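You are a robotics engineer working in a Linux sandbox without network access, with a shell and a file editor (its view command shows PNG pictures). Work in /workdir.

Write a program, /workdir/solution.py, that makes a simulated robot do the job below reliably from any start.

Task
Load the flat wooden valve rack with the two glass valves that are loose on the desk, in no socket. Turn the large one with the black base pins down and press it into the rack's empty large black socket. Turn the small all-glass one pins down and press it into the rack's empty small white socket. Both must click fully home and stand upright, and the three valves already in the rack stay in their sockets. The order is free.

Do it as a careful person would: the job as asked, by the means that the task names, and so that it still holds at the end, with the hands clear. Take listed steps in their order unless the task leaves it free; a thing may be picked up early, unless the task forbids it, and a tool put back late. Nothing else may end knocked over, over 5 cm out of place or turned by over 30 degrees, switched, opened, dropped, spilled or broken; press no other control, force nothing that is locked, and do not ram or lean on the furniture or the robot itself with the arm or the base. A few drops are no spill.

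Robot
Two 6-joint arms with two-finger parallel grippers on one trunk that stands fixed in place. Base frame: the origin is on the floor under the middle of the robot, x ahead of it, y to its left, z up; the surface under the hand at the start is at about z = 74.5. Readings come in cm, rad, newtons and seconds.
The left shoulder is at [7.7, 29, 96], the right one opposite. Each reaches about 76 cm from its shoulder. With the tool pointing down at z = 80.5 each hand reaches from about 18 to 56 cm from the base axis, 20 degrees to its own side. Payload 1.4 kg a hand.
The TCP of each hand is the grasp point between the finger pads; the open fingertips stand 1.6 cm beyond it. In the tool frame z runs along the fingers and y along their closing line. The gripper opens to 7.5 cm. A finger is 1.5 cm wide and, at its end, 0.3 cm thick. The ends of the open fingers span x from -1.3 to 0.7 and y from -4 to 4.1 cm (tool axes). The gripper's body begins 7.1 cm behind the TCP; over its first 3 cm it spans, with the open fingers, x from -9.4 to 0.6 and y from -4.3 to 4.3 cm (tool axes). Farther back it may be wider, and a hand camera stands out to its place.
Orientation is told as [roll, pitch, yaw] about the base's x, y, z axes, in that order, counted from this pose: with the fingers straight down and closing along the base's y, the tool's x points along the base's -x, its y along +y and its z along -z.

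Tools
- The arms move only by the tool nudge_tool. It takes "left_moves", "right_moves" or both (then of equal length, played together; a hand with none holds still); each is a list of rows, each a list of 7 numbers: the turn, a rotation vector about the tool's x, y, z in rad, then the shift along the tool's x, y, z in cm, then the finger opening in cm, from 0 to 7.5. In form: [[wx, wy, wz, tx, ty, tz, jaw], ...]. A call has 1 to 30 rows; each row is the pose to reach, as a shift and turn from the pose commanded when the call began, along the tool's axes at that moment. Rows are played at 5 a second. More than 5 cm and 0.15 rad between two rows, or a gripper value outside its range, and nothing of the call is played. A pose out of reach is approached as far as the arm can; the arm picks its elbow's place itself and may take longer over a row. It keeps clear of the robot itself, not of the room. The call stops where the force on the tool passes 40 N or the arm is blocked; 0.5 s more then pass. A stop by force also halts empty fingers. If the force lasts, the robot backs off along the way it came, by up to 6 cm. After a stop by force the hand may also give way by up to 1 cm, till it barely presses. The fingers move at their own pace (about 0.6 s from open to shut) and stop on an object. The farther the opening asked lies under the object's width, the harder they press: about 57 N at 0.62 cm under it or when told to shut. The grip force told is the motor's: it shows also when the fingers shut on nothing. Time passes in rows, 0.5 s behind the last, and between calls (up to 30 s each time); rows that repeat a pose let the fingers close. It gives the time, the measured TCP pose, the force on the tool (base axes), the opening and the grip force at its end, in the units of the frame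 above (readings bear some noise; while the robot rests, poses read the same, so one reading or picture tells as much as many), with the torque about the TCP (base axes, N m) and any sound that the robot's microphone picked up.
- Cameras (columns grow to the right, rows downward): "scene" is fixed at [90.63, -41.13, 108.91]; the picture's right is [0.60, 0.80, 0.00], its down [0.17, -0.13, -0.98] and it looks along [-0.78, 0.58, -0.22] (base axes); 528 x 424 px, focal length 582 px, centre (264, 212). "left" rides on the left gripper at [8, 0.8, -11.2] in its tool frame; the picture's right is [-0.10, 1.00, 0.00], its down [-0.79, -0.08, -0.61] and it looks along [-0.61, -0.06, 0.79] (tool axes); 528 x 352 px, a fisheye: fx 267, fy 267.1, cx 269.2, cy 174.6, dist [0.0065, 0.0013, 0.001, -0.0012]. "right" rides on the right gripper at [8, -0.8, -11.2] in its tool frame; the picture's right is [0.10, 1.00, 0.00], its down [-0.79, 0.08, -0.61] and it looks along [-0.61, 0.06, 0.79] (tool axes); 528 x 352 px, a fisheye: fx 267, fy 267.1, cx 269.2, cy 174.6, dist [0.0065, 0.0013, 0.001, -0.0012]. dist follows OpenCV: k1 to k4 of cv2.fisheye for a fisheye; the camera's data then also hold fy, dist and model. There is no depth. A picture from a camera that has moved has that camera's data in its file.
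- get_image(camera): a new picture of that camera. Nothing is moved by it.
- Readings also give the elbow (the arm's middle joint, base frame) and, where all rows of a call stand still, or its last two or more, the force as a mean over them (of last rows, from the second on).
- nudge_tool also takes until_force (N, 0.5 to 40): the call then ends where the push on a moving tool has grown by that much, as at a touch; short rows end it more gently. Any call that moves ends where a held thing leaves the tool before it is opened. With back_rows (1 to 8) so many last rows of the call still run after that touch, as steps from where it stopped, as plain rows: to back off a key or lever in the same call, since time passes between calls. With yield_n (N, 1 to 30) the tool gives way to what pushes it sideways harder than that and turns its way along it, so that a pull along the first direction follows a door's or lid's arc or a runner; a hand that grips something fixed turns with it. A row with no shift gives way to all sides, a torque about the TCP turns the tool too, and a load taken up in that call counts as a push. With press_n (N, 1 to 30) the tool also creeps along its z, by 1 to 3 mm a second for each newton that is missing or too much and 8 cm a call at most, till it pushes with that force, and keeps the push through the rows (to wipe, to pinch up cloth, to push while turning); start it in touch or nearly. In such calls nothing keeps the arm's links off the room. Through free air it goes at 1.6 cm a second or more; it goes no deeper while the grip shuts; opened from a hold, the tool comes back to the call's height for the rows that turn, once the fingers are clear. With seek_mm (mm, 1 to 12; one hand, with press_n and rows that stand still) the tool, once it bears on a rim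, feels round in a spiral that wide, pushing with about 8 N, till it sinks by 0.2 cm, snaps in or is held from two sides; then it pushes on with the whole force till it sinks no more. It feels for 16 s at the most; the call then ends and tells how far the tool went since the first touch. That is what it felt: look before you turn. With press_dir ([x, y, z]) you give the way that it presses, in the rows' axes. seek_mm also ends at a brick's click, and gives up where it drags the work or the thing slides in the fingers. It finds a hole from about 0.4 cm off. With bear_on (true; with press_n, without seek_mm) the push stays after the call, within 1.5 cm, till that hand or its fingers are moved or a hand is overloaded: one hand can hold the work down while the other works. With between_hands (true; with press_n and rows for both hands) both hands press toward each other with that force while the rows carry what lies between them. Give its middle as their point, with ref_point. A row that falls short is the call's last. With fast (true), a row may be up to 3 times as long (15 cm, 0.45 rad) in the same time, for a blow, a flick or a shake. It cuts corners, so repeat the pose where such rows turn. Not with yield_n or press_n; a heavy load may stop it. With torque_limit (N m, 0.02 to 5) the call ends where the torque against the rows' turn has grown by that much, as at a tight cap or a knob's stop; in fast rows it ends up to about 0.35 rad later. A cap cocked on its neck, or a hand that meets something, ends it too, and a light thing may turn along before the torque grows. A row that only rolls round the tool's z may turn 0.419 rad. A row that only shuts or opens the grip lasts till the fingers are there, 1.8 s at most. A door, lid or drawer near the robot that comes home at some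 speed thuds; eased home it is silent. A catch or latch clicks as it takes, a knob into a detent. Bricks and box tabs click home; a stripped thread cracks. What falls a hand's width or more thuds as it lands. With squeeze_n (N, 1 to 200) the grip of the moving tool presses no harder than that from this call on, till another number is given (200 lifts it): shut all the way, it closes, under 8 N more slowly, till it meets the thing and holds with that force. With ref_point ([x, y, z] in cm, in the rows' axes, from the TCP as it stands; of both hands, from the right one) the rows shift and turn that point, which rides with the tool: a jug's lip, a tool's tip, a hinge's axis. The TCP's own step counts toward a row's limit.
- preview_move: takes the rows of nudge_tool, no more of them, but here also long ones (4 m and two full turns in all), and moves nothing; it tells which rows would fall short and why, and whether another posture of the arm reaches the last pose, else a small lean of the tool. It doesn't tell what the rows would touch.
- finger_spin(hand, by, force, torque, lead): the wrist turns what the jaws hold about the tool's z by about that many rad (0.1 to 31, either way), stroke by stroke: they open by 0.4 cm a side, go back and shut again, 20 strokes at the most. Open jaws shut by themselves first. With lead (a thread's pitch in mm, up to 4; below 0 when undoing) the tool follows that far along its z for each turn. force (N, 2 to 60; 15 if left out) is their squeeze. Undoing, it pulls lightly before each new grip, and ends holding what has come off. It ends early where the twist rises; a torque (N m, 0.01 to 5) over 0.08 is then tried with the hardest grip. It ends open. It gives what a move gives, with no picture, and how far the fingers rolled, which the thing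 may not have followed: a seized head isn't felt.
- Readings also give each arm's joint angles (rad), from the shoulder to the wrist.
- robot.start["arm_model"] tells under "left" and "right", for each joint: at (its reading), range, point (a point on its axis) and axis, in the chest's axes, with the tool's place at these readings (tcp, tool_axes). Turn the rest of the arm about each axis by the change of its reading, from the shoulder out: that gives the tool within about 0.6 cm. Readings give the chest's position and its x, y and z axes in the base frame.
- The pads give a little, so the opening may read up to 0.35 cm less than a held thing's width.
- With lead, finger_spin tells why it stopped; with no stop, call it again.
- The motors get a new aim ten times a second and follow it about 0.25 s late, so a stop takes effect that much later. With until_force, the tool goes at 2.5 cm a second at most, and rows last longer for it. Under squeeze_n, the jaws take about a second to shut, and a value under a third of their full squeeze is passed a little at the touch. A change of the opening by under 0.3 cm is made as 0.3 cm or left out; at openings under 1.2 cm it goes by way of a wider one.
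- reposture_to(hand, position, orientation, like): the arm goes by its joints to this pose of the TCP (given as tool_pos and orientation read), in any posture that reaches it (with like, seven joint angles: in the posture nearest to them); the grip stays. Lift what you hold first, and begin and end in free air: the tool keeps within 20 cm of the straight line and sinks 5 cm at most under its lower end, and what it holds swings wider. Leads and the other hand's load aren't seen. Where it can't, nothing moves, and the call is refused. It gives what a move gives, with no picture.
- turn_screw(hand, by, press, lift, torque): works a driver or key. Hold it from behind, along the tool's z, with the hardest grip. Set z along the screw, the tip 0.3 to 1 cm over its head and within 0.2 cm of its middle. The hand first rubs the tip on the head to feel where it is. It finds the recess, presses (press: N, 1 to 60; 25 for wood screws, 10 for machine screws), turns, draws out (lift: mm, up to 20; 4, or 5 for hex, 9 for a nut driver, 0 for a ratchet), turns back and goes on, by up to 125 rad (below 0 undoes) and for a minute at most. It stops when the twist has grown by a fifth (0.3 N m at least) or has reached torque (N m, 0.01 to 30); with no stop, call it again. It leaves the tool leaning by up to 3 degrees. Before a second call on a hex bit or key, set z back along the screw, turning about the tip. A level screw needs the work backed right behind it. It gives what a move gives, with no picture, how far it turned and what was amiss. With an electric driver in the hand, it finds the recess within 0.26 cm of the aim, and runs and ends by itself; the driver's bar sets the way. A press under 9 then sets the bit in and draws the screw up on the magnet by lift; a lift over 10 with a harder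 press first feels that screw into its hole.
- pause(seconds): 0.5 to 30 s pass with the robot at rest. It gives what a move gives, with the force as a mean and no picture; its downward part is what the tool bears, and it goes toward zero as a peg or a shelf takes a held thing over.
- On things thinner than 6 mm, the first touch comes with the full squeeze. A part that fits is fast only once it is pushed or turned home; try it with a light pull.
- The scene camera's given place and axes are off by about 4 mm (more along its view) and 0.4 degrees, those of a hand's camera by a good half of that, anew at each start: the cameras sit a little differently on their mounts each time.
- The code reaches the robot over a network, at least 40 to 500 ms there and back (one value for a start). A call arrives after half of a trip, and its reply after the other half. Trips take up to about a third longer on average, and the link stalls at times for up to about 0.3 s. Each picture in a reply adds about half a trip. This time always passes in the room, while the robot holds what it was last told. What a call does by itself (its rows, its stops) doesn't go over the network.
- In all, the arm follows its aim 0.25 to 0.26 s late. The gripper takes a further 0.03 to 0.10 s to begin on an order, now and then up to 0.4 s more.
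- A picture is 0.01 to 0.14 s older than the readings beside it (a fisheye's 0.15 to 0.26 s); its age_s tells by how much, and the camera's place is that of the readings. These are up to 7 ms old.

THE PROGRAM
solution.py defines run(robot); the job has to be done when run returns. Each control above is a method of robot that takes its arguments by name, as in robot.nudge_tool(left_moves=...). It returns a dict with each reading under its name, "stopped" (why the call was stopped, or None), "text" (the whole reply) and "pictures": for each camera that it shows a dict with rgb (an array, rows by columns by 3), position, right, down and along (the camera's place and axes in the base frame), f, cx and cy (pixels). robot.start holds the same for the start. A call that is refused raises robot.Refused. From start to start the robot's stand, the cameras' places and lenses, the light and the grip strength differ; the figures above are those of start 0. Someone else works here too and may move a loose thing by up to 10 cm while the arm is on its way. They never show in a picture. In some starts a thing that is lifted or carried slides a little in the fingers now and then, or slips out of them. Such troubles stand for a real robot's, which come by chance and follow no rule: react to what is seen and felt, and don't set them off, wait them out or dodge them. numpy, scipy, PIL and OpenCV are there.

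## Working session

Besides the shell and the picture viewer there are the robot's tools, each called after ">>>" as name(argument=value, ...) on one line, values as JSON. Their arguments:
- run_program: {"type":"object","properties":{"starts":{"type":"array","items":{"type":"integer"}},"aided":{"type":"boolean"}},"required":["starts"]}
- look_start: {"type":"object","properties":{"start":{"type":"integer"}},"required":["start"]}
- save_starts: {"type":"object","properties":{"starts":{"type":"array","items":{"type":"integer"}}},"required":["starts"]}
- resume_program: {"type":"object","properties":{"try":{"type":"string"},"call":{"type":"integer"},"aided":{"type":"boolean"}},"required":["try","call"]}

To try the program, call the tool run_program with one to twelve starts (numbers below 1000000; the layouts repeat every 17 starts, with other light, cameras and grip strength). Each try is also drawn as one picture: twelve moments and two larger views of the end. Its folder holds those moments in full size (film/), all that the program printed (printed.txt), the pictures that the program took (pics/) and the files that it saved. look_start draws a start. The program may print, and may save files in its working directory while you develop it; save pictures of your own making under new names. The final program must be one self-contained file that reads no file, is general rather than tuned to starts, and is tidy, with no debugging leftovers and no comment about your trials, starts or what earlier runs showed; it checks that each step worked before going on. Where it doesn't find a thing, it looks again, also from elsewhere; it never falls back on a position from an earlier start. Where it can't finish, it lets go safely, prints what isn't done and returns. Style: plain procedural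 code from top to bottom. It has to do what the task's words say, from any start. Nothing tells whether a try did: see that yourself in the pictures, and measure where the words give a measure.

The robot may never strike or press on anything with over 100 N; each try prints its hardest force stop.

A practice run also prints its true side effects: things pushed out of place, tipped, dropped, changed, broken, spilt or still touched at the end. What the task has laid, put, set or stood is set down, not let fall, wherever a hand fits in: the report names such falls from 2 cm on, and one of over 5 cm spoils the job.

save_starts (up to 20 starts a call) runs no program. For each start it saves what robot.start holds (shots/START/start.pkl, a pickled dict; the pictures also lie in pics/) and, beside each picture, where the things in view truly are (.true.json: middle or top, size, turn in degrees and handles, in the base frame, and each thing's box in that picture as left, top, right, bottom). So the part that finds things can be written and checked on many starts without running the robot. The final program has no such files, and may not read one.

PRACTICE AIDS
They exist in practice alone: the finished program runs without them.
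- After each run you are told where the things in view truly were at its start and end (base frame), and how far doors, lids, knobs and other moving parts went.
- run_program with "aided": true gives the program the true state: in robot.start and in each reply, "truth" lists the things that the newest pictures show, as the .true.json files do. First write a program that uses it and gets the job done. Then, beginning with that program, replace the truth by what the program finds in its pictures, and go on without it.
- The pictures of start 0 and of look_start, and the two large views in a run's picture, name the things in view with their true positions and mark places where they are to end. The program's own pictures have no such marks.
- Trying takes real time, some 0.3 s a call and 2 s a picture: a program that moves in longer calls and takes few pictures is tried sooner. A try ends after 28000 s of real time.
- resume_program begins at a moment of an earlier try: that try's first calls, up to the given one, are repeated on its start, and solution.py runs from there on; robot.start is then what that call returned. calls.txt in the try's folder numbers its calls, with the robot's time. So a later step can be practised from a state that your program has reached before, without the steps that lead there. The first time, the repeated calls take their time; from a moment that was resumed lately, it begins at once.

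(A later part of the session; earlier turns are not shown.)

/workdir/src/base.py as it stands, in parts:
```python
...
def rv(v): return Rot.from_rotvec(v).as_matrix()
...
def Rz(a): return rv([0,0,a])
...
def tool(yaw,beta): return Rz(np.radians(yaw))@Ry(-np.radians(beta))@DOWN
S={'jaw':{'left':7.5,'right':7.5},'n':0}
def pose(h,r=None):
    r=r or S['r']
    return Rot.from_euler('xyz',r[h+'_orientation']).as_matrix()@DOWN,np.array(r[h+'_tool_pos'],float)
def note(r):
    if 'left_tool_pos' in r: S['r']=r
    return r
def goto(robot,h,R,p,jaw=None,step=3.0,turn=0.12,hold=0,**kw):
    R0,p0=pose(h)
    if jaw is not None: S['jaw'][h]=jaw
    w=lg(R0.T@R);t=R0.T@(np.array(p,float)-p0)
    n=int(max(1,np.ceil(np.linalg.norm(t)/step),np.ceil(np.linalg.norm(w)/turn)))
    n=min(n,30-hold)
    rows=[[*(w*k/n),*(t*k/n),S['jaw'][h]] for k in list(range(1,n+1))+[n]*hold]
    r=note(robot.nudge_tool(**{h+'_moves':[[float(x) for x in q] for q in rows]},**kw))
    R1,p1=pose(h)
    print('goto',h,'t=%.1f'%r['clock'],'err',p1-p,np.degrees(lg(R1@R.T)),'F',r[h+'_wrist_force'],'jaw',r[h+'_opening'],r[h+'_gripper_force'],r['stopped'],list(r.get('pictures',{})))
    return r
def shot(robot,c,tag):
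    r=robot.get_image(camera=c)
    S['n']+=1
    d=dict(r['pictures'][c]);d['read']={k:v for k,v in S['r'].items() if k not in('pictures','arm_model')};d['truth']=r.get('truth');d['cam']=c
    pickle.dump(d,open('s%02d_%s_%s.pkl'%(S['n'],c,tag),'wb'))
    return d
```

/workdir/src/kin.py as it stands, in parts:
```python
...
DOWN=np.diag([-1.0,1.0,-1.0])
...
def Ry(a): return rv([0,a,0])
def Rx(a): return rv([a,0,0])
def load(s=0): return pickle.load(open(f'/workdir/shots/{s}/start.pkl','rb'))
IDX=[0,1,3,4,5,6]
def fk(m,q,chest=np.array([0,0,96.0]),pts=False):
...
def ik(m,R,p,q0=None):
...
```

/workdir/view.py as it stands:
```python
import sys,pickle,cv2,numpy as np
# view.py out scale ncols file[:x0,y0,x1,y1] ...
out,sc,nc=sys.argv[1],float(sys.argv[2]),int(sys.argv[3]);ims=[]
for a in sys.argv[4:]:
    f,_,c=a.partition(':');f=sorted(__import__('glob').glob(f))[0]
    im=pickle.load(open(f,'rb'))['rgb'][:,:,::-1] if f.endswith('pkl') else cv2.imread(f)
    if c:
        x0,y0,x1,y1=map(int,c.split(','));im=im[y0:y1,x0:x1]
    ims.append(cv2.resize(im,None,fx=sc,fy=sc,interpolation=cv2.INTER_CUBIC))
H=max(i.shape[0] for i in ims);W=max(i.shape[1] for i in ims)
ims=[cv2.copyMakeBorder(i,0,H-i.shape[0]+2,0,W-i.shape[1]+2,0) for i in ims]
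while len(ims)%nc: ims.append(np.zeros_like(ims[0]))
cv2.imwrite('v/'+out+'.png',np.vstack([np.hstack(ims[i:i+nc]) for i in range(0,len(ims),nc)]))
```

View /workdir/v/a.png

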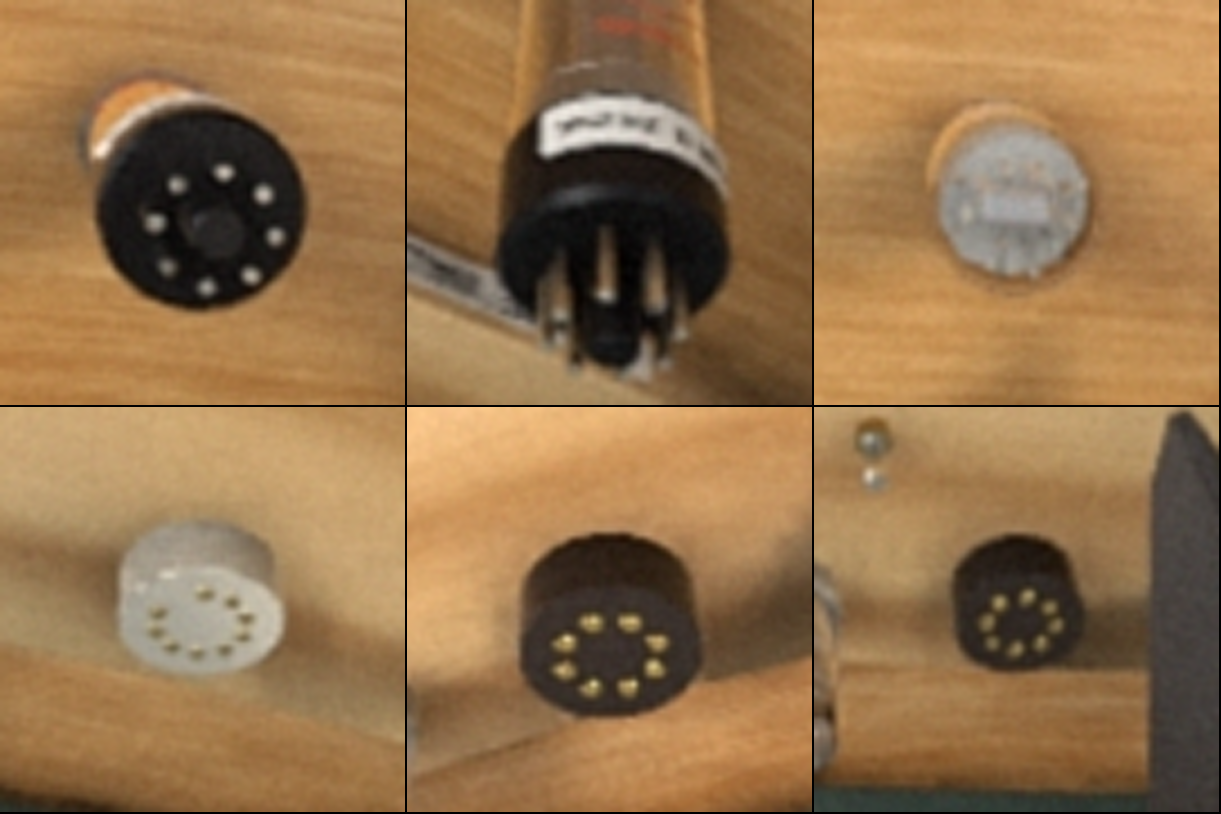

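```bash
cd /workdir; cat > src/cam.py <<'E'
import numpy as np,cv2
def camR(c): 
    u,_,v=np.linalg.svd(np.array([c['right'],c['down'],c['along']],float).T);return u@v
def proj_cam(c,X):
    X=np.asarray(X,float)
    if 'dist' not in c: return np.stack([c['cx']+c['f']*X[...,0]/X[...,2],c['cy']+c['f']*X[...,1]/X[...,2]],-1)
    r=np.hypot(X[...,0],X[...,1])+1e-12;th=np.arctan2(r,X[...,2]);k=c['dist'];t2=th*th
    d=th*(1+t2*(k[0]+t2*(k[1]+t2*(k[2]+t2*k[3]))))/r
    return np.stack([c['cx']+c['f']*d*X[...,0],c['cy']+c['fy']*d*X[...,1]],-1)
def proj(c,P,R=None,t=None):
    R=camR(c) if R is None else R;t=np.array(c['position']) if t is None else t
    return proj_cam(c,(np.asarray(P,float)-t)@R)
def rays_cam(c,uv):
    uv=np.asarray(uv,float);x=(uv[...,0]-c['cx'])/c['f'];y=(uv[...,1]-c['cy'])/c.get('fy',c['f'])
    if 'dist' not in c:
        v=np.stack([x,y,np.ones_like(x)],-1);return v/np.linalg.norm(v,axis=-1,keepdims=True)
    d=np.hypot(x,y)+1e-12;th=d.copy();k=c['dist']
    for _ in range(5):
        t2=th*th;th=d/(1+t2*(k[0]+t2*(k[1]+t2*(k[2]+t2*k[3]))))
    s=np.sin(th)/d
    return np.stack([x*s,y*s,np.cos(th)],-1)
E
cat > ov.py <<'E'
import sys,pickle,glob;sys.path.insert(0,'src')
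from cam import *
ims=[];sc=1.5
for f in sys.argv[1:]:
    c=pickle.load(open(glob.glob(f)[0],'rb'));im=cv2.resize(c['rgb'][:,:,::-1],None,fx=sc,fy=sc)
    def dr(P,col=(0,255,0)):
        cv2.polylines(im,[np.round(((proj(c,P)+.5)*sc-.5)*8).astype(np.int32)],False,col,1,cv2.LINE_AA,3)
    a=np.linspace(0,2*np.pi,30)
    for t in c['truth']:
        n=t['name']
        if n=='valve rack':
            x,y,_=t['centre'];C=np.array([[x-4.5,y-15,76.7],[x+4.5,y-15,76.7],[x+4.5,y+15,76.7],[x-4.5,y+15,76.7],[x-4.5,y-15,76.7]])
            for i in range(4): dr(np.linspace(C[i],C[i+1],20))
        elif ('valve' in n or 'socket' in n) and 'size' in t and 'tester' not in n:
            for z in t['foot_top_z']: dr(np.c_[t['centre'][0]+t['size'][0]/2*np.cos(a),t['centre'][1]+t['size'][0]/2*np.sin(a),z+0*a])
    ims.append(im)
cv2.imwrite('v/a.png',np.vstack([np.hstack(ims[i:i+2]) for i in range(0,len(ims),2)]))
E
R=runs/003_start0; python3 ov.py $R/s01* $R/s04* $R/s06* $R/s02*
```

```text
(no output)
```

View /workdir/v/a.png

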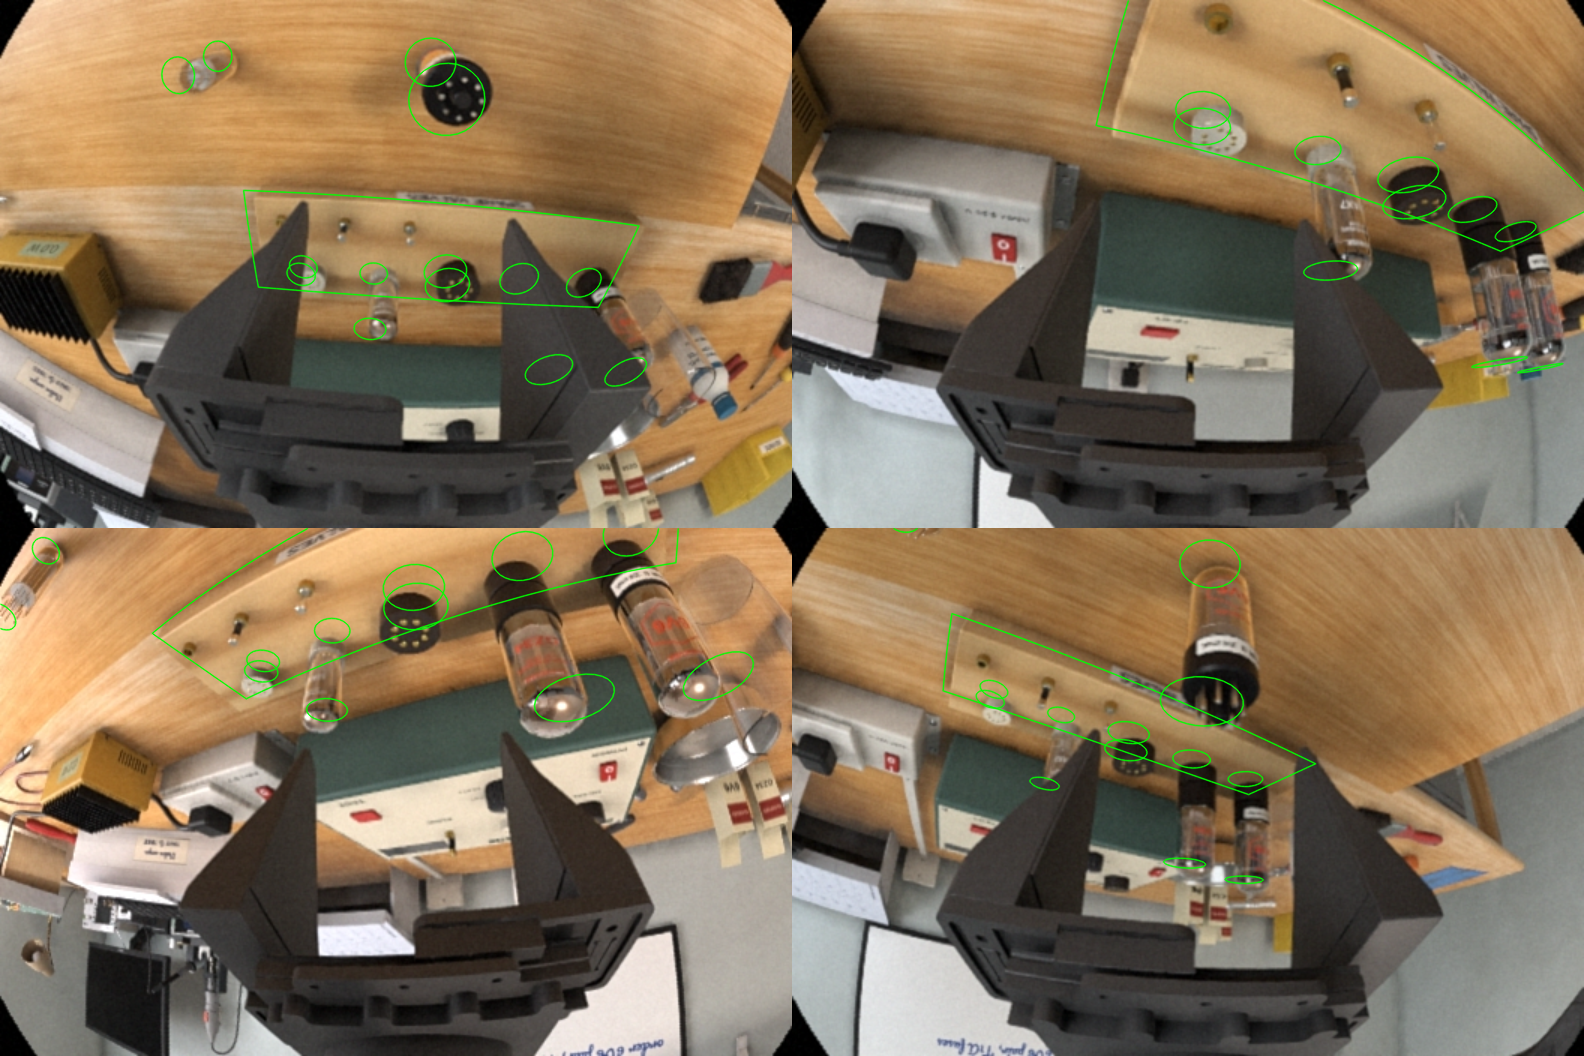

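```bash
cd /workdir; cat > e2.py <<'E'
def tr(r,n):
    for t in r.get('truth') or []:
        if t['name']==n: return {k:v for k,v in t.items() if k in('centre','yaw','tilt','foot_top_z','size')}
def run(robot):
    note(robot.start)
    T={t['name']:t for t in robot.start['truth']}
    big=np.array(T['power valve']['centre'])
    goto(robot,'left',tool(0,0),[30,36,100])
    R=tool(45,25);p=np.array([big[0]-0.2,big[1]+0.5,80.6])
    goto(robot,'right',R,p-R[:,2]*8)
    shot(robot,'right','pre')
    goto(robot,'right',R,p,step=1.5)
    goto(robot,'right',R,p,step=1.5)
    shot(robot,'right','at')
    r=goto(robot,'right',*pose('right'),jaw=0,hold=6,squeeze_n=30)
    print(tr(r,'power valve'))
    r=goto(robot,'right',R,p+[0,0,12])
    print(r['text'],[t for t in r['truth'] if t['name']=='power valve'])
    shot(robot,'right','held')
    rng=np.random.default_rng(0);log=[]
    for k in range(60):
        if k%3==0:
            Rk=tool(rng.uniform(-30,120),rng.uniform(0,70))@Rz(rng.uniform(-0.5,0.5));pk=np.array([rng.uniform(33,42),rng.uniform(-20,5),rng.uniform(95,105)])
        else:
            Rk=rv(rng.normal(size=3)*0.04)@Rk;pk=pk+rng.normal(size=3)*0.7
        r=goto(robot,'right',Rk,pk,hold=1)
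        print(tr(r,'power valve'))
        log.append({a:b for a,b in r.items() if a!='pictures'})
    pickle.dump((robot.start['arm_model'],log),open('log.pkl','wb'))
E
cat src/base.py e2.py > solution.py
```

```text
(no output)
```

>>> run_program(starts=[0], aided=true)

```text
start 0: the program ran to its end; ended at 136 s after 69 calls; force stops 0; side effects: power valve is still touched; picture: runs/004_start0/film.png
truly, at the start (base frame, cm): right octal rack socket middle [53.0, 5.0, 77.5], turned -90.0 degrees; right noval rack socket middle [53.5, -6.0, 77.1], turned -90.0 degrees; power valve middle [38.0, 2.0, 79.2], turned -90.0 degrees; driver valve middle [38.0, -12.0, 77.3], turned -90.0 degrees; spare rectifier valve middle [53.0, 11.0, 81.5], turned -90.0 degrees; spare power valve middle [53.0, 17.0, 81.7], turned -90.0 degrees; glass fuse middle [48.7, 1.0, 77.9], turned -90.0 degrees; blackened fuse middle [48.7, -3.5, 77.9], turned -90.0 degrees; valve rack middle [51.5, 5.0, 75.6], turned -90.0 degrees; spare preamp valve middle [53.5, -0.5, 79.8], turned -90.0 degrees; glass beaker middle [58.0, 25.5, 80.0], turned -90.0 degrees; valve type knob middle [66.1, 7.0, 82.9], turned to -0.0 degrees (shut -50.0, open 100.0); dummy load middle [55.7, -34.0, 78.1], turned -90.0 degrees; lid middle [62.5, 36.0, 85.3], turned -80.0 degrees; speaker plug middle [47.8, -42.0, 75.2], turned -177.0 degrees; amplifier plug middle [65.5, -22.8, 79.3], turned -90.0 degrees
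truly, at the end (base frame, cm): right octal rack socket middle [53.0, 5.0, 77.5], turned -90.0 degrees; right noval rack socket middle [53.5, -6.0, 77.1], turned -90.0 degrees; power valve middle [37.7, -9.5, 102.8], turned -66.0 degrees; driver valve middle [38.0, -12.0, 77.3], turned -90.0 degrees; blackened fuse middle [48.7, -3.5, 77.9], turned -90.0 degrees; spare preamp valve middle [53.5, -0.5, 79.8], turned -90.0 degrees; glass fuse middle [48.7, 1.0, 77.9], turned -90.0 degrees; spare rectifier valve middle [53.0, 11.0, 81.5], turned -90.0 degrees; paint brush middle [52.0, 44.0, 75.3], turned -82.0 degrees; valve rack middle [51.5, 5.0, 75.6], turned -90.0 degrees; spare power valve middle [53.0, 17.0, 81.7], turned -90.0 degrees; test button middle [66.7, -4.5, 82.2], slid to -0.0 (shut 0.0, open 0.2); glass beaker middle [58.0, 25.5, 80.0], turned -90.0 degrees; bench outlet switch middle [65.9, -15.0, 78.4], turned to -12.0 degrees (shut -12.0, open 12.0); valve type knob middle [66.1, 7.0, 82.9], turned to -0.0 degrees (shut -50.0, open 100.0); amplifier plug middle [65.5, -22.8, 79.3], turned -90.0 degrees
truly, parts that move: valve type knob turns from -50 (shut) to 100 (open) degrees: -0 at the start, -0 to -0 on the way, -0 at the end; test button slides from 0 (shut) to 2 (open) mm: -0 at the start, -0 to -0 on the way, -0 at the end; bench outlet switch turns from -12 (shut) to 12 (open) degrees: -12 at the start, -12 to -12 on the way, -12 at the end
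entre': [36.2, -9.9, 100.0], 'size': [3.2, 3.2, 9.4], 'yaw': -104.0, 'tilt': 160, 'foot_top_z': [94.8, 105.1]}
goto right t=115.1 err [ 0.12 -0.2  -0.09] [ 0.77 -0.36 -0.52] F [-2.9, -2.5, -2.0] jaw 3.04 27.1 None []
{'centre': [36.0, -9.8, 99.6], 'size': [3.2, 3.2, 9.4], 'yaw': -102.0, 'tilt': 158, 'foot_top_z': [94.3, 104.8]}
goto right t=116.4 err [0.01 0.04 0.05] [-0.02  0.5   0.2 ] F [-5.3, -3.1, -2.5] jaw 3.04 28.0 None []
{'centre': [36.8, -9.2, 100.1], 'size': [3.2, 3.2, 9.4], 'yaw': -100.0, 'tilt': 159, 'foot_top_z': [94.9, 105.3]}
goto right t=120.7 err [ 0.01 -0.09 -0.12] [-1.02 -0.11  0.09] F [-4.5, -3.0, -2.3] jaw 3.04 26.8 None []
{'centre': [36.4, -1.7, 98.2], 'size': [3.2, 3.2, 9.4], 'yaw': 1.0, 'tilt': 174, 'foot_top_z': [93.3, 103.1]}
goto right t=122.0 err [-0.01 -0.06 -0.12] [ 0.34 -0.02 -0.19] F [-4.0, -2.4, -2.5] jaw 3.04 28.4 None []
{'centre': [36.2, -1.9, 99.1], 'size': [3.2, 3.2, 9.4], 'yaw': 2.0, 'tilt': 174, 'foot_top_z': [94.1, 104.0]}
goto right t=123.3 err [0.21 0.13 0.28] [ 1.43 -0.96 -0.06] F [-0.8, -2.0, -0.4] jaw 3.04 27.8 None []
{'centre': [35.9, -2.1, 98.8], 'size': [3.2, 3.2, 9.4], 'yaw': 2.0, 'tilt': 176, 'foot_top_z': [94.0, 103.7]}
goto right t=128.4 err [-0.31 -0.21 -0.35] [-0.28  1.02  0.77] F [-1.5, -5.1, -2.0] jaw 3.04 28.3 None []
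{'centre': [36.2, 2.5, 95.1], 'size': [3.2, 3.2, 9.4], 'yaw': -130.0, 'tilt': 159, 'foot_top_z': [89.9, 100.3]}
goto right t=129.7 err [-0.01  0.21  0.09] [ 0.01 -0.05  0.03] F [-1.8, -4.7, -1.4] jaw 3.04 27.4 None []
{'centre': [36.5, 2.8, 95.8], 'size': [3.2, 3.2, 9.4], 'yaw': -131.0, 'tilt': 159, 'foot_top_z': [90.6, 100.9]}
goto right t=130.9 err [-0.11  0.02  0.03] [ 0.21 -0.27 -0.12] F [-3.1, -4.9, -2.8] jaw 3.04 27.9 None []
{'centre': [36.5, 2.4, 96.0], 'size': [3.2, 3.2, 9.4], 'yaw': -132.0, 'tilt': 159, 'foot_top_z': [90.8, 101.1]}
goto right t=134.1 err [-0.29  1.49 -0.76] [ 1.84 -5.2  -7.98] F [-5.2, -3.2, -3.4] jaw 3.04 27.6 None []
{'centre': [37.6, -9.2, 103.0], 'size': [3.2, 3.2, 9.4], 'yaw': -67.0, 'tilt': 164, 'foot_top_z': [97.9, 108.2]}
goto right t=135.2 err [-0.08  1.42 -1.93] [ 1.33 -4.34 -4.41] F [-2.5, -0.9, -0.8] jaw 3.04 27.0 None []
{'centre': [37.7, -9.3, 103.0], 'size': [3.2, 3.2, 9.4], 'yaw': -67.0, 'tilt': 164, 'foot_top_z': [97.9, 108.2]}
goto right t=136.2 err [ 0.2   1.84 -3.18] [-0.26 -0.53 -8.14] F [3.4, 2.9, 2.3] jaw 3.04 27.6 None []
{'centre': [37.7, -9.5, 102.8], 'size': [3.2, 3.2, 9.4], 'yaw': -66.0, 'tilt': 163, 'foot_top_z': [97.7, 107.9]}
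```

```bash
cd /workdir; sed -n 2,8p runs/004_start0/printed.txt; cat > fit1.py <<'E'
import sys;sys.path.insert(0,'src')
from kin import *
np.set_printoptions(precision=2,suppress=True,linewidth=150)
M,log=pickle.load(open('runs/004_start0/log.pkl','rb'));m=M['right']
Q=np.array([np.array(r['right_joint angles'])[IDX] for r in log])
TV=[[t for t in r['truth'] if t['name']=='power valve'][0] for r in log]
C=np.array([t['centre'] for t in TV]);tilt=np.array([t['tilt'] for t in TV]);yaw=np.array([t['yaw'] for t in TV])
print('fk vs read',np.array([fk(m,q)[1]-r['right_tool_pos'] for q,r in zip(Q,log)]).std(0))
def grav(q):
    R,p,P,A=fk(m,q,pts=True)
    com=[(P[1]+P[2])/2,(P[2]+P[3])/2,P[4],P[5]+R[:,2]*4];ms=[1.4,1.0,0.5,0.9];first=[1,2,3,5]
    return np.array([sum(mm*np.dot(A[j],np.cross(c-P[j],[0,0,-9.81]))/100 for c,mm,f in zip(com,ms,first) if f>=j) for j in range(6)])
G=np.array([grav(q) for q in Q]);D=np.sign(np.diff(Q,axis=0,prepend=Q[:1]))
print('G',G.mean(0),G.std(0))
def res(x,use):
    out=[]
    for i,q in enumerate(Q):
        dq=x[6:12]*use[0]+x[12:18]*G[i]*use[1]+x[18:24]*D[i]*use[2]+x[24:30]*np.tanh(G[i]/0.05)*use[3]
        R,p=fk(m,q+dq);Rv=R@rv(x[3:6])@V0
        z=Rv[:,2];ya=np.degrees(np.arctan2(Rv[1,0],Rv[0,0]))
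        out.append(np.r_[(p+R@x[:3]-C[i])/0.05,(np.degrees(np.arccos(z[2]))-tilt[i])/0.4,((ya-yaw[i]+180)%360-180)/0.4])
    return np.r_[np.ravel(out),x[6:]/0.05]
V0=(Rz(np.radians(45))@Ry(-np.radians(25))@DOWN).T@Rz(-np.pi/2)@Rx(np.pi)
for use in [(0,0,0,0),(1,0,0,0),(1,1,0,0),(1,0,1,0),(1,1,1,0),(1,1,1,1)]:
    s=least_squares(res,np.zeros(30),args=(use,),loss='soft_l1')
    r=s.fun[:len(Q)*5].reshape(-1,5)*[.05,.05,.05,.4,.4]
    print(use,'rms',r.std(0),'\n  ',s.x[:3],np.degrees(s.x[3:6]),'off',np.degrees(s.x[6:12]),'flex',np.degrees(s.x[12:18]),'\n   play',np.degrees(s.x[18:24]),'gs',np.degrees(s.x[24:]))
E
python3 fit1.py; R=runs/004_start0; python3 view.py a 1 3 $R/s0*.pkl
```

```text
goto right t=5.0 err [0.13 0.03 0.62] [ 0.16 -0.38 -0.55] F [1.2, 0.2, 1.7] jaw 7.5 0.1 None []
goto right t=7.7 err [-0.34 -0.24 -0.36] [-0.26  0.41  0.14] F [-5.3, -4.4, 1.2] jaw 7.5 0.0 None []
goto right t=8.8 err [ 0.02  0.11 -0.13] [0.14 0.01 0.14] F [-0.7, -2.1, 0.1] jaw 7.5 0.0 None []
goto right t=13.5 err [0.04 0.04 0.02] [ 0.01 -0.15  0.18] F [-1.4, -1.6, 1.5] jaw 3.06 27.7 None []
{'centre': [38.0, 2.0, 79.2], 'size': [3.2, 3.2, 9.4], 'yaw': -90.0, 'tilt': 179, 'foot_top_z': [74.5, 83.9]}
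goto right t=15.4 err [-0.05 -0.18 -1.22] [-0.91  0.9   0.21] F [0.4, 0.7, -4.0] jaw 3.06 28.2 None []
clock: 15.4
fk vs read [0.02 0.02 0.04]
G [0.   7.13 5.4  0.78 0.03 0.  ] [0.   1.93 0.54 0.52 0.27 0.  ]
(0, 0, 0, 0) rms [0.3  0.27 0.29 1.31 0.48] 
   [ 0.79 -0.14  1.05] [-0.55 -0.23  0.79] off [0. 0. 0. 0. 0. 0.] flex [0. 0. 0. 0. 0. 0.] 
   play [0. 0. 0. 0. 0. 0.] gs [0. 0. 0. 0. 0. 0.]
(1, 0, 0, 0) rms [0.13 0.1  0.07 0.35 0.3 ] 
   [0.3  0.   0.91] [ 0.41 -1.22 -0.45] off [-1.2   0.37 -0.07  1.24 -1.81 -0.  ] flex [0. 0. 0. 0. 0. 0.] 
   play [0. 0. 0. 0. 0. 0.] gs [0. 0. 0. 0. 0. 0.]
(1, 1, 0, 0) rms [0.11 0.1  0.06 0.35 0.32] 
   [0.27 0.01 1.04] [ 0.42 -1.51 -0.46] off [-1.21  0.18 -1.15  1.28 -1.76 -0.  ] flex [ 0.    0.02  0.16  0.36  0.76 -0.  ] 
   play [0. 0. 0. 0. 0. 0.] gs [0. 0. 0. 0. 0. 0.]
(1, 0, 1, 0) rms [0.12 0.08 0.07 0.37 0.3 ] 
   [ 0.28 -0.01  0.88] [ 0.44 -1.29 -0.44] off [-1.19  0.48 -0.15  1.34 -1.8   0.  ] flex [ 0. -0.  0. -0.  0. -0.] 
   play [-0.11 -0.04 -0.02 -0.05  0.03 -0.05] gs [0. 0. 0. 0. 0. 0.]
(1, 1, 1, 0) rms [0.1  0.08 0.05 0.36 0.32] 
   [0.24 0.   1.02] [ 0.47 -1.61 -0.48] off [-1.21  0.3  -1.15  1.39 -1.78 -0.  ] flex [0.   0.01 0.15 0.36 0.97 0.  ] 
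   play [-0.09 -0.03 -0.   -0.01  0.05 -0.06] gs [0. 0. 0. 0. 0. 0.]
(1, 1, 1, 1) rms [0.08 0.07 0.05 0.34 0.33] 
   [0.23 0.   0.98] [ 0.45 -1.55 -0.42] off [-1.19  0.12 -0.72  1.04 -1.76  0.  ] flex [0.   0.02 0.22 0.12 0.06 0.  ] 
   play [-0.1  -0.03 -0.   -0.01  0.07 -0.03] gs [ 0.    0.12 -0.72  0.42  0.28  0.01]
```

View /workdir/v/a.png

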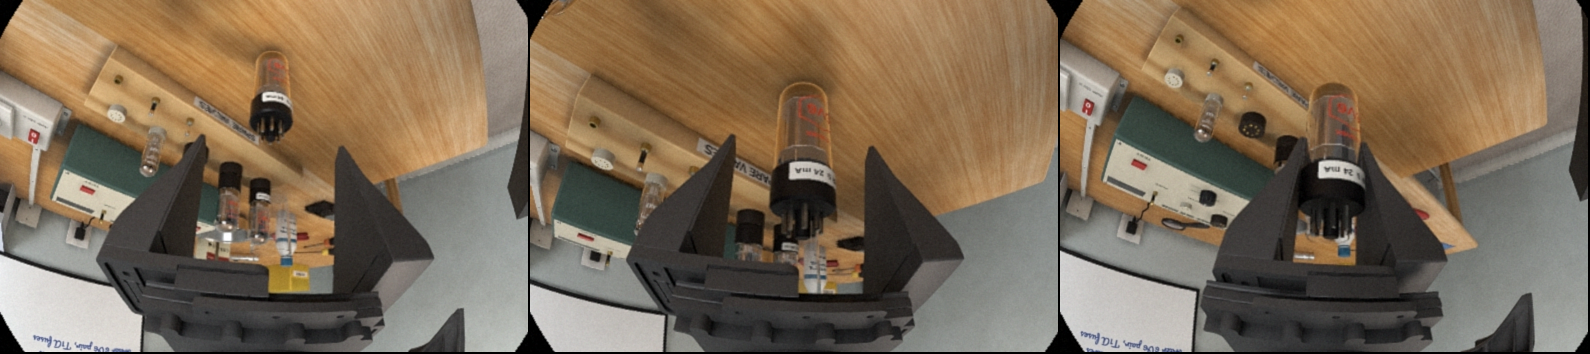

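```bash
cd /workdir; cat > t2.py <<'E'
import sys;sys.path.insert(0,'src')
from kin import *
np.set_printoptions(precision=2,suppress=True,linewidth=150)
d=load(0);M=d['arm_model']
def tool(yaw,beta): return Rz(np.radians(yaw))@Ry(-np.radians(beta))@DOWN
# frame H: the hand's tool(0,beta) with "down" mapped to direction e and +x mapped to u
def hand(e,u,beta):
    F=np.array([u,np.cross(-e,u),-e]).T
    return F@tool(0,beta)
for p in [(36,0,90),(42,0,92)]:
 for az in [90,60,120]:
  w=np.array([np.cos(np.radians(az)),-np.sin(np.radians(az)),0]) # pins direction, to the right
  f=np.cross([0,0,1],w)
  print('p',p,'w',w)
  for h,e in [('right',-w),('left',w)]:
    for beta in [20,35,50]:
        s=''
        for a in range(-180,180,15):
            u=f*np.cos(np.radians(a))+np.array([0,0,-1])*np.sin(np.radians(a))
            best=-1
            for q6 in(-1.5,0,1.5):
                q,er,mg=ik(M[h],hand(e,u,beta),np.array(p,float),[0.5,0.3,1.5,0.5,1.57,q6])
                if er<2e-3: best=max(best,mg)
            s+='  . ' if best<0 else '%4d'%(best*57.3)
        print(' %5s b%2d'%(h,beta),s)
print('          ',''.join('%4d'%y for y in range(-180,180,15)))
E
python3 t2.py
```

```text
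p (36, 0, 90) w [ 0. -1.  0.]
 right b20   .   .   .   .   .   .   .   .   .   .   .   .   .    2  10   1  .   .   .   .   .   .   .   . 
 right b35   .   .   .   .   .   .   .   .   .   .   .   .   .    2  11   4  .   .   .   .   .   .   .   . 
 right b50   .   .   .   .   .   .   .   .   .   .   .   .   .    4  10   3  .   .   .   .   .   .   .   . 
  left b20   .   .   .   .   .   .   .   .   .   .   .   .   .    2  10   1  .   .   .   .   .   .   .   . 
  left b35   .   .   .   .   .   .   .   .   .   .   .   .   .    2  11   4  .   .   .   .   .   .   .   . 
  left b50   .   .   .   .   .   .   .   .   .   .   .   .   .    4  10   3  .   .   .   .   .   .   .   . 
p (36, 0, 90) w [ 0.5  -0.87  0.  ]
 right b20   .   .   .   .   .   .   .   .   .   .   .   .    8   9  11  13  15  17  19   7  .   .   .   . 
 right b35   .   .   .   .   .   .   .   .   .   .   .   .    0  25  26  27  29  31  29  11  .   .   .   . 
 right b50   .   .   .   .   .   .   .   .   .   .   .   .   .   20  31  33  33  33  30   9  .   .   .   . 
  left b20   .   .   .   .   .   .   .   .   .   .   .   .   .   .   .   .   .   .   .   .   .   .   .   . 
  left b35   .   .   .   .   .   .   .   .   .   .   .   .   .   .   .   .   .   .   .   .   .   .   .   . 
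  left b50   .   .   .   .   .   .   .   .   .   .   .   .   .    6  .   .   .   .   .   .   .   .   .   . 
p (36, 0, 90) w [-0.5  -0.87  0.  ]
 right b20   .   .   .   .   .   .   .   .   .   .   .   .   .   .   .   .   .   .   .   .   .   .   .   . 
 right b35   .   .   .   .   .   .   .   .   .   .   .   .   .   .   .   .   .   .   .   .   .   .   .   . 
 right b50   .   .   .   .   .   .   .   .   .   .   .   .   .    6  .   .   .   .   .   .   .   .   .   . 
  left b20   .   .   .   .   .   .   .   .   .   .   .   .    8   9  11  13  15  17  19   7  .   .   .   . 
  left b35   .   .   .   .   .   .   .   .   .   .   .   .    0  25  26  27  29  31  29  11  .   .   .   . 
  left b50   .   .   .   .   .   .   .   .   .   .   .   .   .   20  31  33  33  33  30   9  .   .   .   . 
p (42, 0, 92) w [ 0. -1.  0.]
 right b20   .   .   .   .   .   .   .   .   .   .   .   .    6  17  11   4  .   .   .   .   .   .   .   . 
 right b35   .   .   .   .   .   .   .   .   .   .   .   .   .   16  13   7   2  .   .   .   .   .   .   . 
 right b50   .   .   .   .   .   .   .   .   .   .   .   .   .   17  13   7   2  .   .   .    0  .   .   . 
  left b20   .   .   .   .   .   .   .   .   .   .   .   .    6  17  11   4  .   .   .   .   .   .   .   . 
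  left b35   .   .   .   .   .   .   .   .   .   .   .   .   .   16  13   7   2  .   .   .   .   .   .   . 
  left b50   .   .   .   .   .   .   .   .   .   .   .   .   .   17  13   7   2  .   .   .    0  .   .   . 
p (42, 0, 92) w [ 0.5  -0.87  0.  ]
 right b20   .   .   .   .   .   .   .   .   .   .   .   .    6   7   9  12  15  14  .   .   .   .   .   . 
 right b35   .   .   .   .   .   .   .   .   .   .   .   .   13  22  23  26  28  31  10  .   .   .   .   . 
 right b50   .   .   .   .   .   .   .   .   .   .   .   .    6  31  34  36  38  37  13  .   .   .   .   . 
  left b20   .   .   .   .   .   .   .   .   .   .   .   .   .    3   1  .   .   .   .   .   .   .   .    7
  left b35    4  .   .   .   .   .   .   .   .   .   .   .   .    9   0  .   .   .   .   .   .   .   .   . 
  left b50   .   .   .   .   .   .   .   .   .   .   .   .   .    9  .   .   .   .   .   .   .   .   .   . 
p (42, 0, 92) w [-0.5  -0.87  0.  ]
 right b20   .   .   .   .   .   .   .   .   .   .   .   .   .    3   1  .   .   .   .   .   .   .   .    7
 right b35    4  .   .   .   .   .   .   .   .   .   .   .   .    9   0  .   .   .   .   .   .   .   .   . 
 right b50   .   .   .   .   .   .   .   .   .   .   .   .   .    9  .   .   .   .   .   .   .   .   .   . 
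  left b20   .   .   .   .   .   .   .   .   .   .   .   .    6   7   9  12  15  14  .   .   .   .   .   . 
  left b35   .   .   .   .   .   .   .   .   .   .   .   .   13  22  23  26  28  31  10  .   .   .   .   . 
  left b50   .   .   .   .   .   .   .   .   .   .   .   .    6  31  34  36  38  37  13  .   .   .   .   . 
           -180-165-150-135-120-105 -90 -75 -60 -45 -30 -15   0  15  30  45  60  75  90 105 120 135 150 165
```

```bash
cd /workdir; cat >> src/kin.py <<'E'
def aik(m,R,p,chest=np.array([0,0,96.0])):
    """vectorised closed form; returns q (...,6) and margin"""
    P=np.array(m['point'])[IDX]+chest;A=np.array(m['axis'])[IDX];q0=np.array(m['at'])[IDX];T=np.array(m['tool_axes']).T
    side=A[0,2]
    rad=np.cross(A[1],[0,0,1.]);az0=np.arctan2(rad[1],rad[0])
    W0=P[4]+A[4]*np.dot(P[5]-P[4],A[4]);wt=T.T@(W0-np.array(m['tcp'])-chest)
    pl=lambda v:np.array([v@rad,v[2]])
    s,e,f,w=[pl(x-P[0]) for x in(P[1],P[2],P[3],W0)]
    L1,L2,L3=[np.linalg.norm(x) for x in(e-s,f-e,w-f)];a1,a2,a3=[np.arctan2(*x) for x in(e-s,f-e,w-f)]
    W=p+R@wt-P[0];az=np.arctan2(W[...,1],W[...,0]);r=np.hypot(W[...,0],W[...,1])
    er=np.stack([np.cos(az),np.sin(az),0*az],-1);en=np.stack([-np.sin(az),np.cos(az),0*az],-1);z=R[...,2]
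    ph=np.arctan2((z*er).sum(-1),z[...,2]);ph=(ph+1)%(2*np.pi)-1;out=np.arcsin(np.clip((z*en).sum(-1),-1,1))
    dr=r-L3*np.sin(ph)-s[0];dz=W[...,2]-L3*np.cos(ph)-s[1];D=np.hypot(dr,dz)
    c=(D*D-L1*L1-L2*L2)/(2*L1*L2);b=np.arccos(np.clip(c,-1,1));t1=np.arctan2(dr,dz)-np.arctan2(L2*np.sin(b),L1+L2*np.cos(b))
    x5=er*np.cos(ph)[...,None]-np.array([0,0,1.])*np.sin(ph)[...,None]
    roll=np.arctan2((np.cross(x5,R[...,0])*z).sum(-1),(x5*R[...,0]).sum(-1))
    q=np.stack([side*az,q0[1]+t1-a1,q0[2]+b-(a2-a1),q0[3]+(ph-t1-b)-(a3%(2*np.pi)-a2),np.pi/2-side*out,side*roll],-1)
    rg=np.array(m['range'])[IDX];mg=np.minimum(q-rg[:,0],rg[:,1]-q).min(-1)
    return q,np.where(np.abs(c)<1,np.minimum(mg,b-0.2),-1-np.abs(c))
E
cat > t3.py <<'E'
import sys;sys.path.insert(0,'src')
from kin import *
np.set_printoptions(precision=2,suppress=True,linewidth=150)
d=load(0);M=d['arm_model'];rng=np.random.default_rng(0)
for h in M:
  for k in range(2):
    q=np.array([0.5,0.4,1.5,0.5,1.57,0])+rng.normal(size=6)*0.5
    print(h,q,aik(M[h],*fk(M[h],q))[0]-q)
def tool(yaw,beta): return Rz(np.radians(yaw))@Ry(-np.radians(beta))@DOWN
N=300000
V=Rot.random(N,random_state=0).as_matrix();p=np.c_[rng.uniform(28,46,N),rng.uniform(-12,12,N),rng.uniform(90,104,N)]
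FL=np.diag([1.,-1,-1])
for bg in [0,20,40]:
 qg,mg=aik(M['right'],V@tool(0,bg),p+V[:,:,2]*1.5)
 for bt in [30,40]:
  for D in [0,30,60,90,135,180,-135,-90,-60,-30]:
    qt,mt=aik(M['left'],V@Rz(np.radians(-D))@FL@tool(0,bt),p-V[:,:,2]*1.5)
    m=np.minimum(mg,mt);i=m.argmax()
    if bt==40 or D in(0,90):print(bg,bt,D,'margin %.0f'%np.degrees(m[i]),p[i].round(),'w',V[i][:,2],'uG',V[i][:,0],'uT',(V[i]@Rz(np.radians(-D)))[:,0])
E
python3 t3.py
```

```text
left [0.56 0.33 1.82 0.55 1.3  0.18] [ 0. -0.  0. -0.  0. -0.]
left [ 1.15  0.87  1.15 -0.13  1.26  0.02] [ 0.  0.  0. -0.  0. -0.]
right [-0.66  0.29  0.88  0.13  1.3  -0.16] [-0.  0. -0.  0. -0.  0.]
right [0.71 0.92 1.44 1.18 1.24 0.18] [-0.  0. -0.  0.  0. -0.]
0 30 0 margin 22 [ 40.  -6. 104.] w [-0.5  -0.87  0.04] uG [ 0.86 -0.5  -0.09] uT [ 0.86 -0.5  -0.09]
0 30 90 margin 28 [ 39.  11. 103.] w [-0.04 -1.   -0.  ] uG [ 0.96 -0.04  0.27] uT [ 0.27 -0.01 -0.96]
0 40 0 margin 25 [ 40.  -6. 104.] w [-0.5  -0.87  0.04] uG [ 0.86 -0.5  -0.09] uT [ 0.86 -0.5  -0.09]
0 40 30 margin 29 [ 44.   7. 103.] w [-0.25 -0.96  0.08] uG [ 0.96 -0.26 -0.05] uT [ 0.8  -0.25 -0.54]
0 40 60 margin 30 [ 44.   7. 103.] w [-0.25 -0.96  0.08] uG [ 0.96 -0.26 -0.05] uT [ 0.42 -0.18 -0.89]
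0 40 90 margin 33 [ 43.   1. 103.] w [-0.42 -0.91  0.02] uG [ 0.8  -0.37  0.47] uT [ 0.42 -0.22 -0.88]
0 40 135 margin 34 [ 45.   8. 100.] w [-0.34 -0.94 -0.01] uG [ 0.27 -0.1   0.96] uT [ 0.44 -0.16 -0.88]
0 40 180 margin 34 [ 43.   6. 103.] w [-0.29 -0.96 -0.  ] uG [-0.6   0.18  0.78] uT [ 0.6  -0.18 -0.78]
0 40 -135 margin 33 [46. 12. 94.] w [-0.07 -1.    0.06] uG [-0.74  0.1   0.67] uT [ 0.05 -0.06 -1.  ]
0 40 -90 margin 26 [29. 12. 93.] w [ 0.03 -0.98  0.21] uG [-0.93  0.05  0.37] uT [-0.38 -0.21 -0.9 ]
0 40 -60 margin 19 [33.  7. 94.] w [ 0.01 -0.98  0.21] uG [-1.    0.01  0.1 ] uT [-0.58 -0.18 -0.79]
0 40 -30 margin 16 [42. -8. 99.] w [-0.19 -0.97  0.14] uG [ 0.77 -0.23 -0.6 ] uT [ 0.97 -0.2  -0.12]
20 30 0 margin 27 [ 44.  -4. 104.] w [-0.07 -1.    0.01] uG [ 0.99 -0.07  0.08] uT [ 0.99 -0.07  0.08]
20 30 90 margin 27 [ 46.  11. 103.] w [-0.01 -1.    0.01] uG [ 0.99 -0.    0.12] uT [ 0.12 -0.01 -0.99]
20 40 0 margin 25 [ 43.  -1. 101.] w [ 0.13 -0.99 -0.02] uG [ 0.99  0.14 -0.09] uT [ 0.99  0.14 -0.09]
20 40 30 margin 29 [ 44.   7. 103.] w [-0.25 -0.96  0.08] uG [ 0.96 -0.26 -0.05] uT [ 0.8  -0.25 -0.54]
20 40 60 margin 29 [ 44.   7. 103.] w [-0.25 -0.96  0.08] uG [ 0.96 -0.26 -0.05] uT [ 0.42 -0.18 -0.89]
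20 40 90 margin 28 [37. 11. 97.] w [-0.17 -0.97  0.18] uG [ 0.98 -0.15  0.1 ] uT [ 0.07 -0.2  -0.98]
20 40 135 margin 24 [ 31.  10. 103.] w [-0.01 -0.97  0.23] uG [0.79 0.13 0.6 ] uT [-0.13 -0.23 -0.96]
20 40 180 margin 23 [ 33.  10. 104.] w [-0.31 -0.95  0.08] uG [-0.88  0.31  0.36] uT [ 0.88 -0.31 -0.36]
20 40 -135 margin 28 [ 34.   4. 104.] w [-0.31 -0.94  0.15] uG [-0.84  0.34  0.42] uT [ 0.28 -0.24 -0.93]
20 40 -90 margin 24 [29.  8. 97.] w [-0.27 -0.95  0.16] uG [-0.96  0.28  0.04] uT [-0.08 -0.15 -0.99]
20 40 -60 margin 20 [ 35.  -7. 101.] w [ 0.31 -0.95  0.06] uG [ 0.39  0.07 -0.92] uT [ 0.95  0.3  -0.12]
20 40 -30 margin 22 [ 36.  -6. 103.] w [ 0.07 -0.99  0.08] uG [ 0.84  0.02 -0.55] uT [ 1.    0.06 -0.06]
40 30 0 margin 26 [ 43.  -1. 101.] w [ 0.13 -0.99 -0.02] uG [ 0.99  0.14 -0.09] uT [ 0.99  0.14 -0.09]
40 30 90 margin 26 [ 46.  11. 103.] w [-0.01 -1.    0.01] uG [ 0.99 -0.    0.12] uT [ 0.12 -0.01 -0.99]
40 40 0 margin 25 [ 43.  -1. 101.] w [ 0.13 -0.99 -0.02] uG [ 0.99  0.14 -0.09] uT [ 0.99  0.14 -0.09]
40 40 30 margin 28 [ 44.   7. 103.] w [-0.25 -0.96  0.08] uG [ 0.96 -0.26 -0.05] uT [ 0.8  -0.25 -0.54]
40 40 60 margin 30 [ 33.   9. 104.] w [-0.44 -0.9   0.03] uG [ 0.9  -0.44  0.02] uT [ 0.45 -0.25 -0.85]
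40 40 90 margin 27 [ 42.  10. 102.] w [-0.06 -1.    0.06] uG [ 1.   -0.05  0.07] uT [ 0.06 -0.07 -1.  ]
40 40 135 margin 23 [ 28.  -4. 103.] w [ 0.46 -0.87 -0.18] uG [ 0.51  0.42 -0.75] uT [-0.87 -0.48  0.08]
40 40 180 margin 18 [ 35.  -3. 101.] w [-0.63 -0.77  0.06] uG [-0.77  0.63  0.08] uT [ 0.77 -0.63 -0.08]
40 40 -135 margin 20 [ 37.  12. 102.] w [-0.51 -0.86  0.11] uG [-0.86  0.51  0.03] uT [ 0.55 -0.42 -0.72]
40 40 -90 margin 25 [40. -9. 94.] w [ 0.08 -0.97 -0.24] uG [-0.23  0.22 -0.95] uT [ 0.97  0.13 -0.2 ]
40 40 -60 margin 28 [ 31. -10. 103.] w [ 0.15 -0.98 -0.11] uG [ 0.44  0.17 -0.88] uT [ 0.99  0.16 -0.04]
40 40 -30 margin 27 [ 46. -11. 103.] w [ 0.08 -1.   -0.03] uG [ 0.91  0.08 -0.41] uT [0.99 0.07 0.11]
```

```bash
cd /workdir; python3 - <<'E'
s=open('src/base.py').read()
s=s.replace("    print('goto',h,","    log('goto',h,").replace("def pose(","def log(*a):\n    print(*a,file=open('log.txt','a'))\ndef pose(")
open('src/base.py','w').write(s)
E
cat > e3.py <<'E'
SURVEY=[(0,0,0,34,10,95),(-70,10,0,38,9,93),(35,15,0,38,12,93),(-25,25,0,48,8,94),(-100,25,0,40,2,94),(-20,15,30,40,4,95),(-40,15,-30,38,12,95)]
def run(robot):
    note(robot.start)
    pickle.dump(robot.start,open('start.pkl','wb'))
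    goto(robot,'left',tool(0,0),[28,38,100])
    for h,s in(('right',-1),('left',1)):
        for yaw,b,ro,x,y,z in SURVEY:
            goto(robot,h,tool(s*yaw,b)@Rx(np.radians(s*ro)),[x,s*y+(4 if s>0 else 2),z],step=4,turn=0.14,hold=1)
            shot(robot,h,'sv')
        goto(robot,h,tool(0,0),[28,s*38,100],step=4,turn=0.14)
E
cat src/base.py e3.py > solution.py
```

```text
(no output)
```

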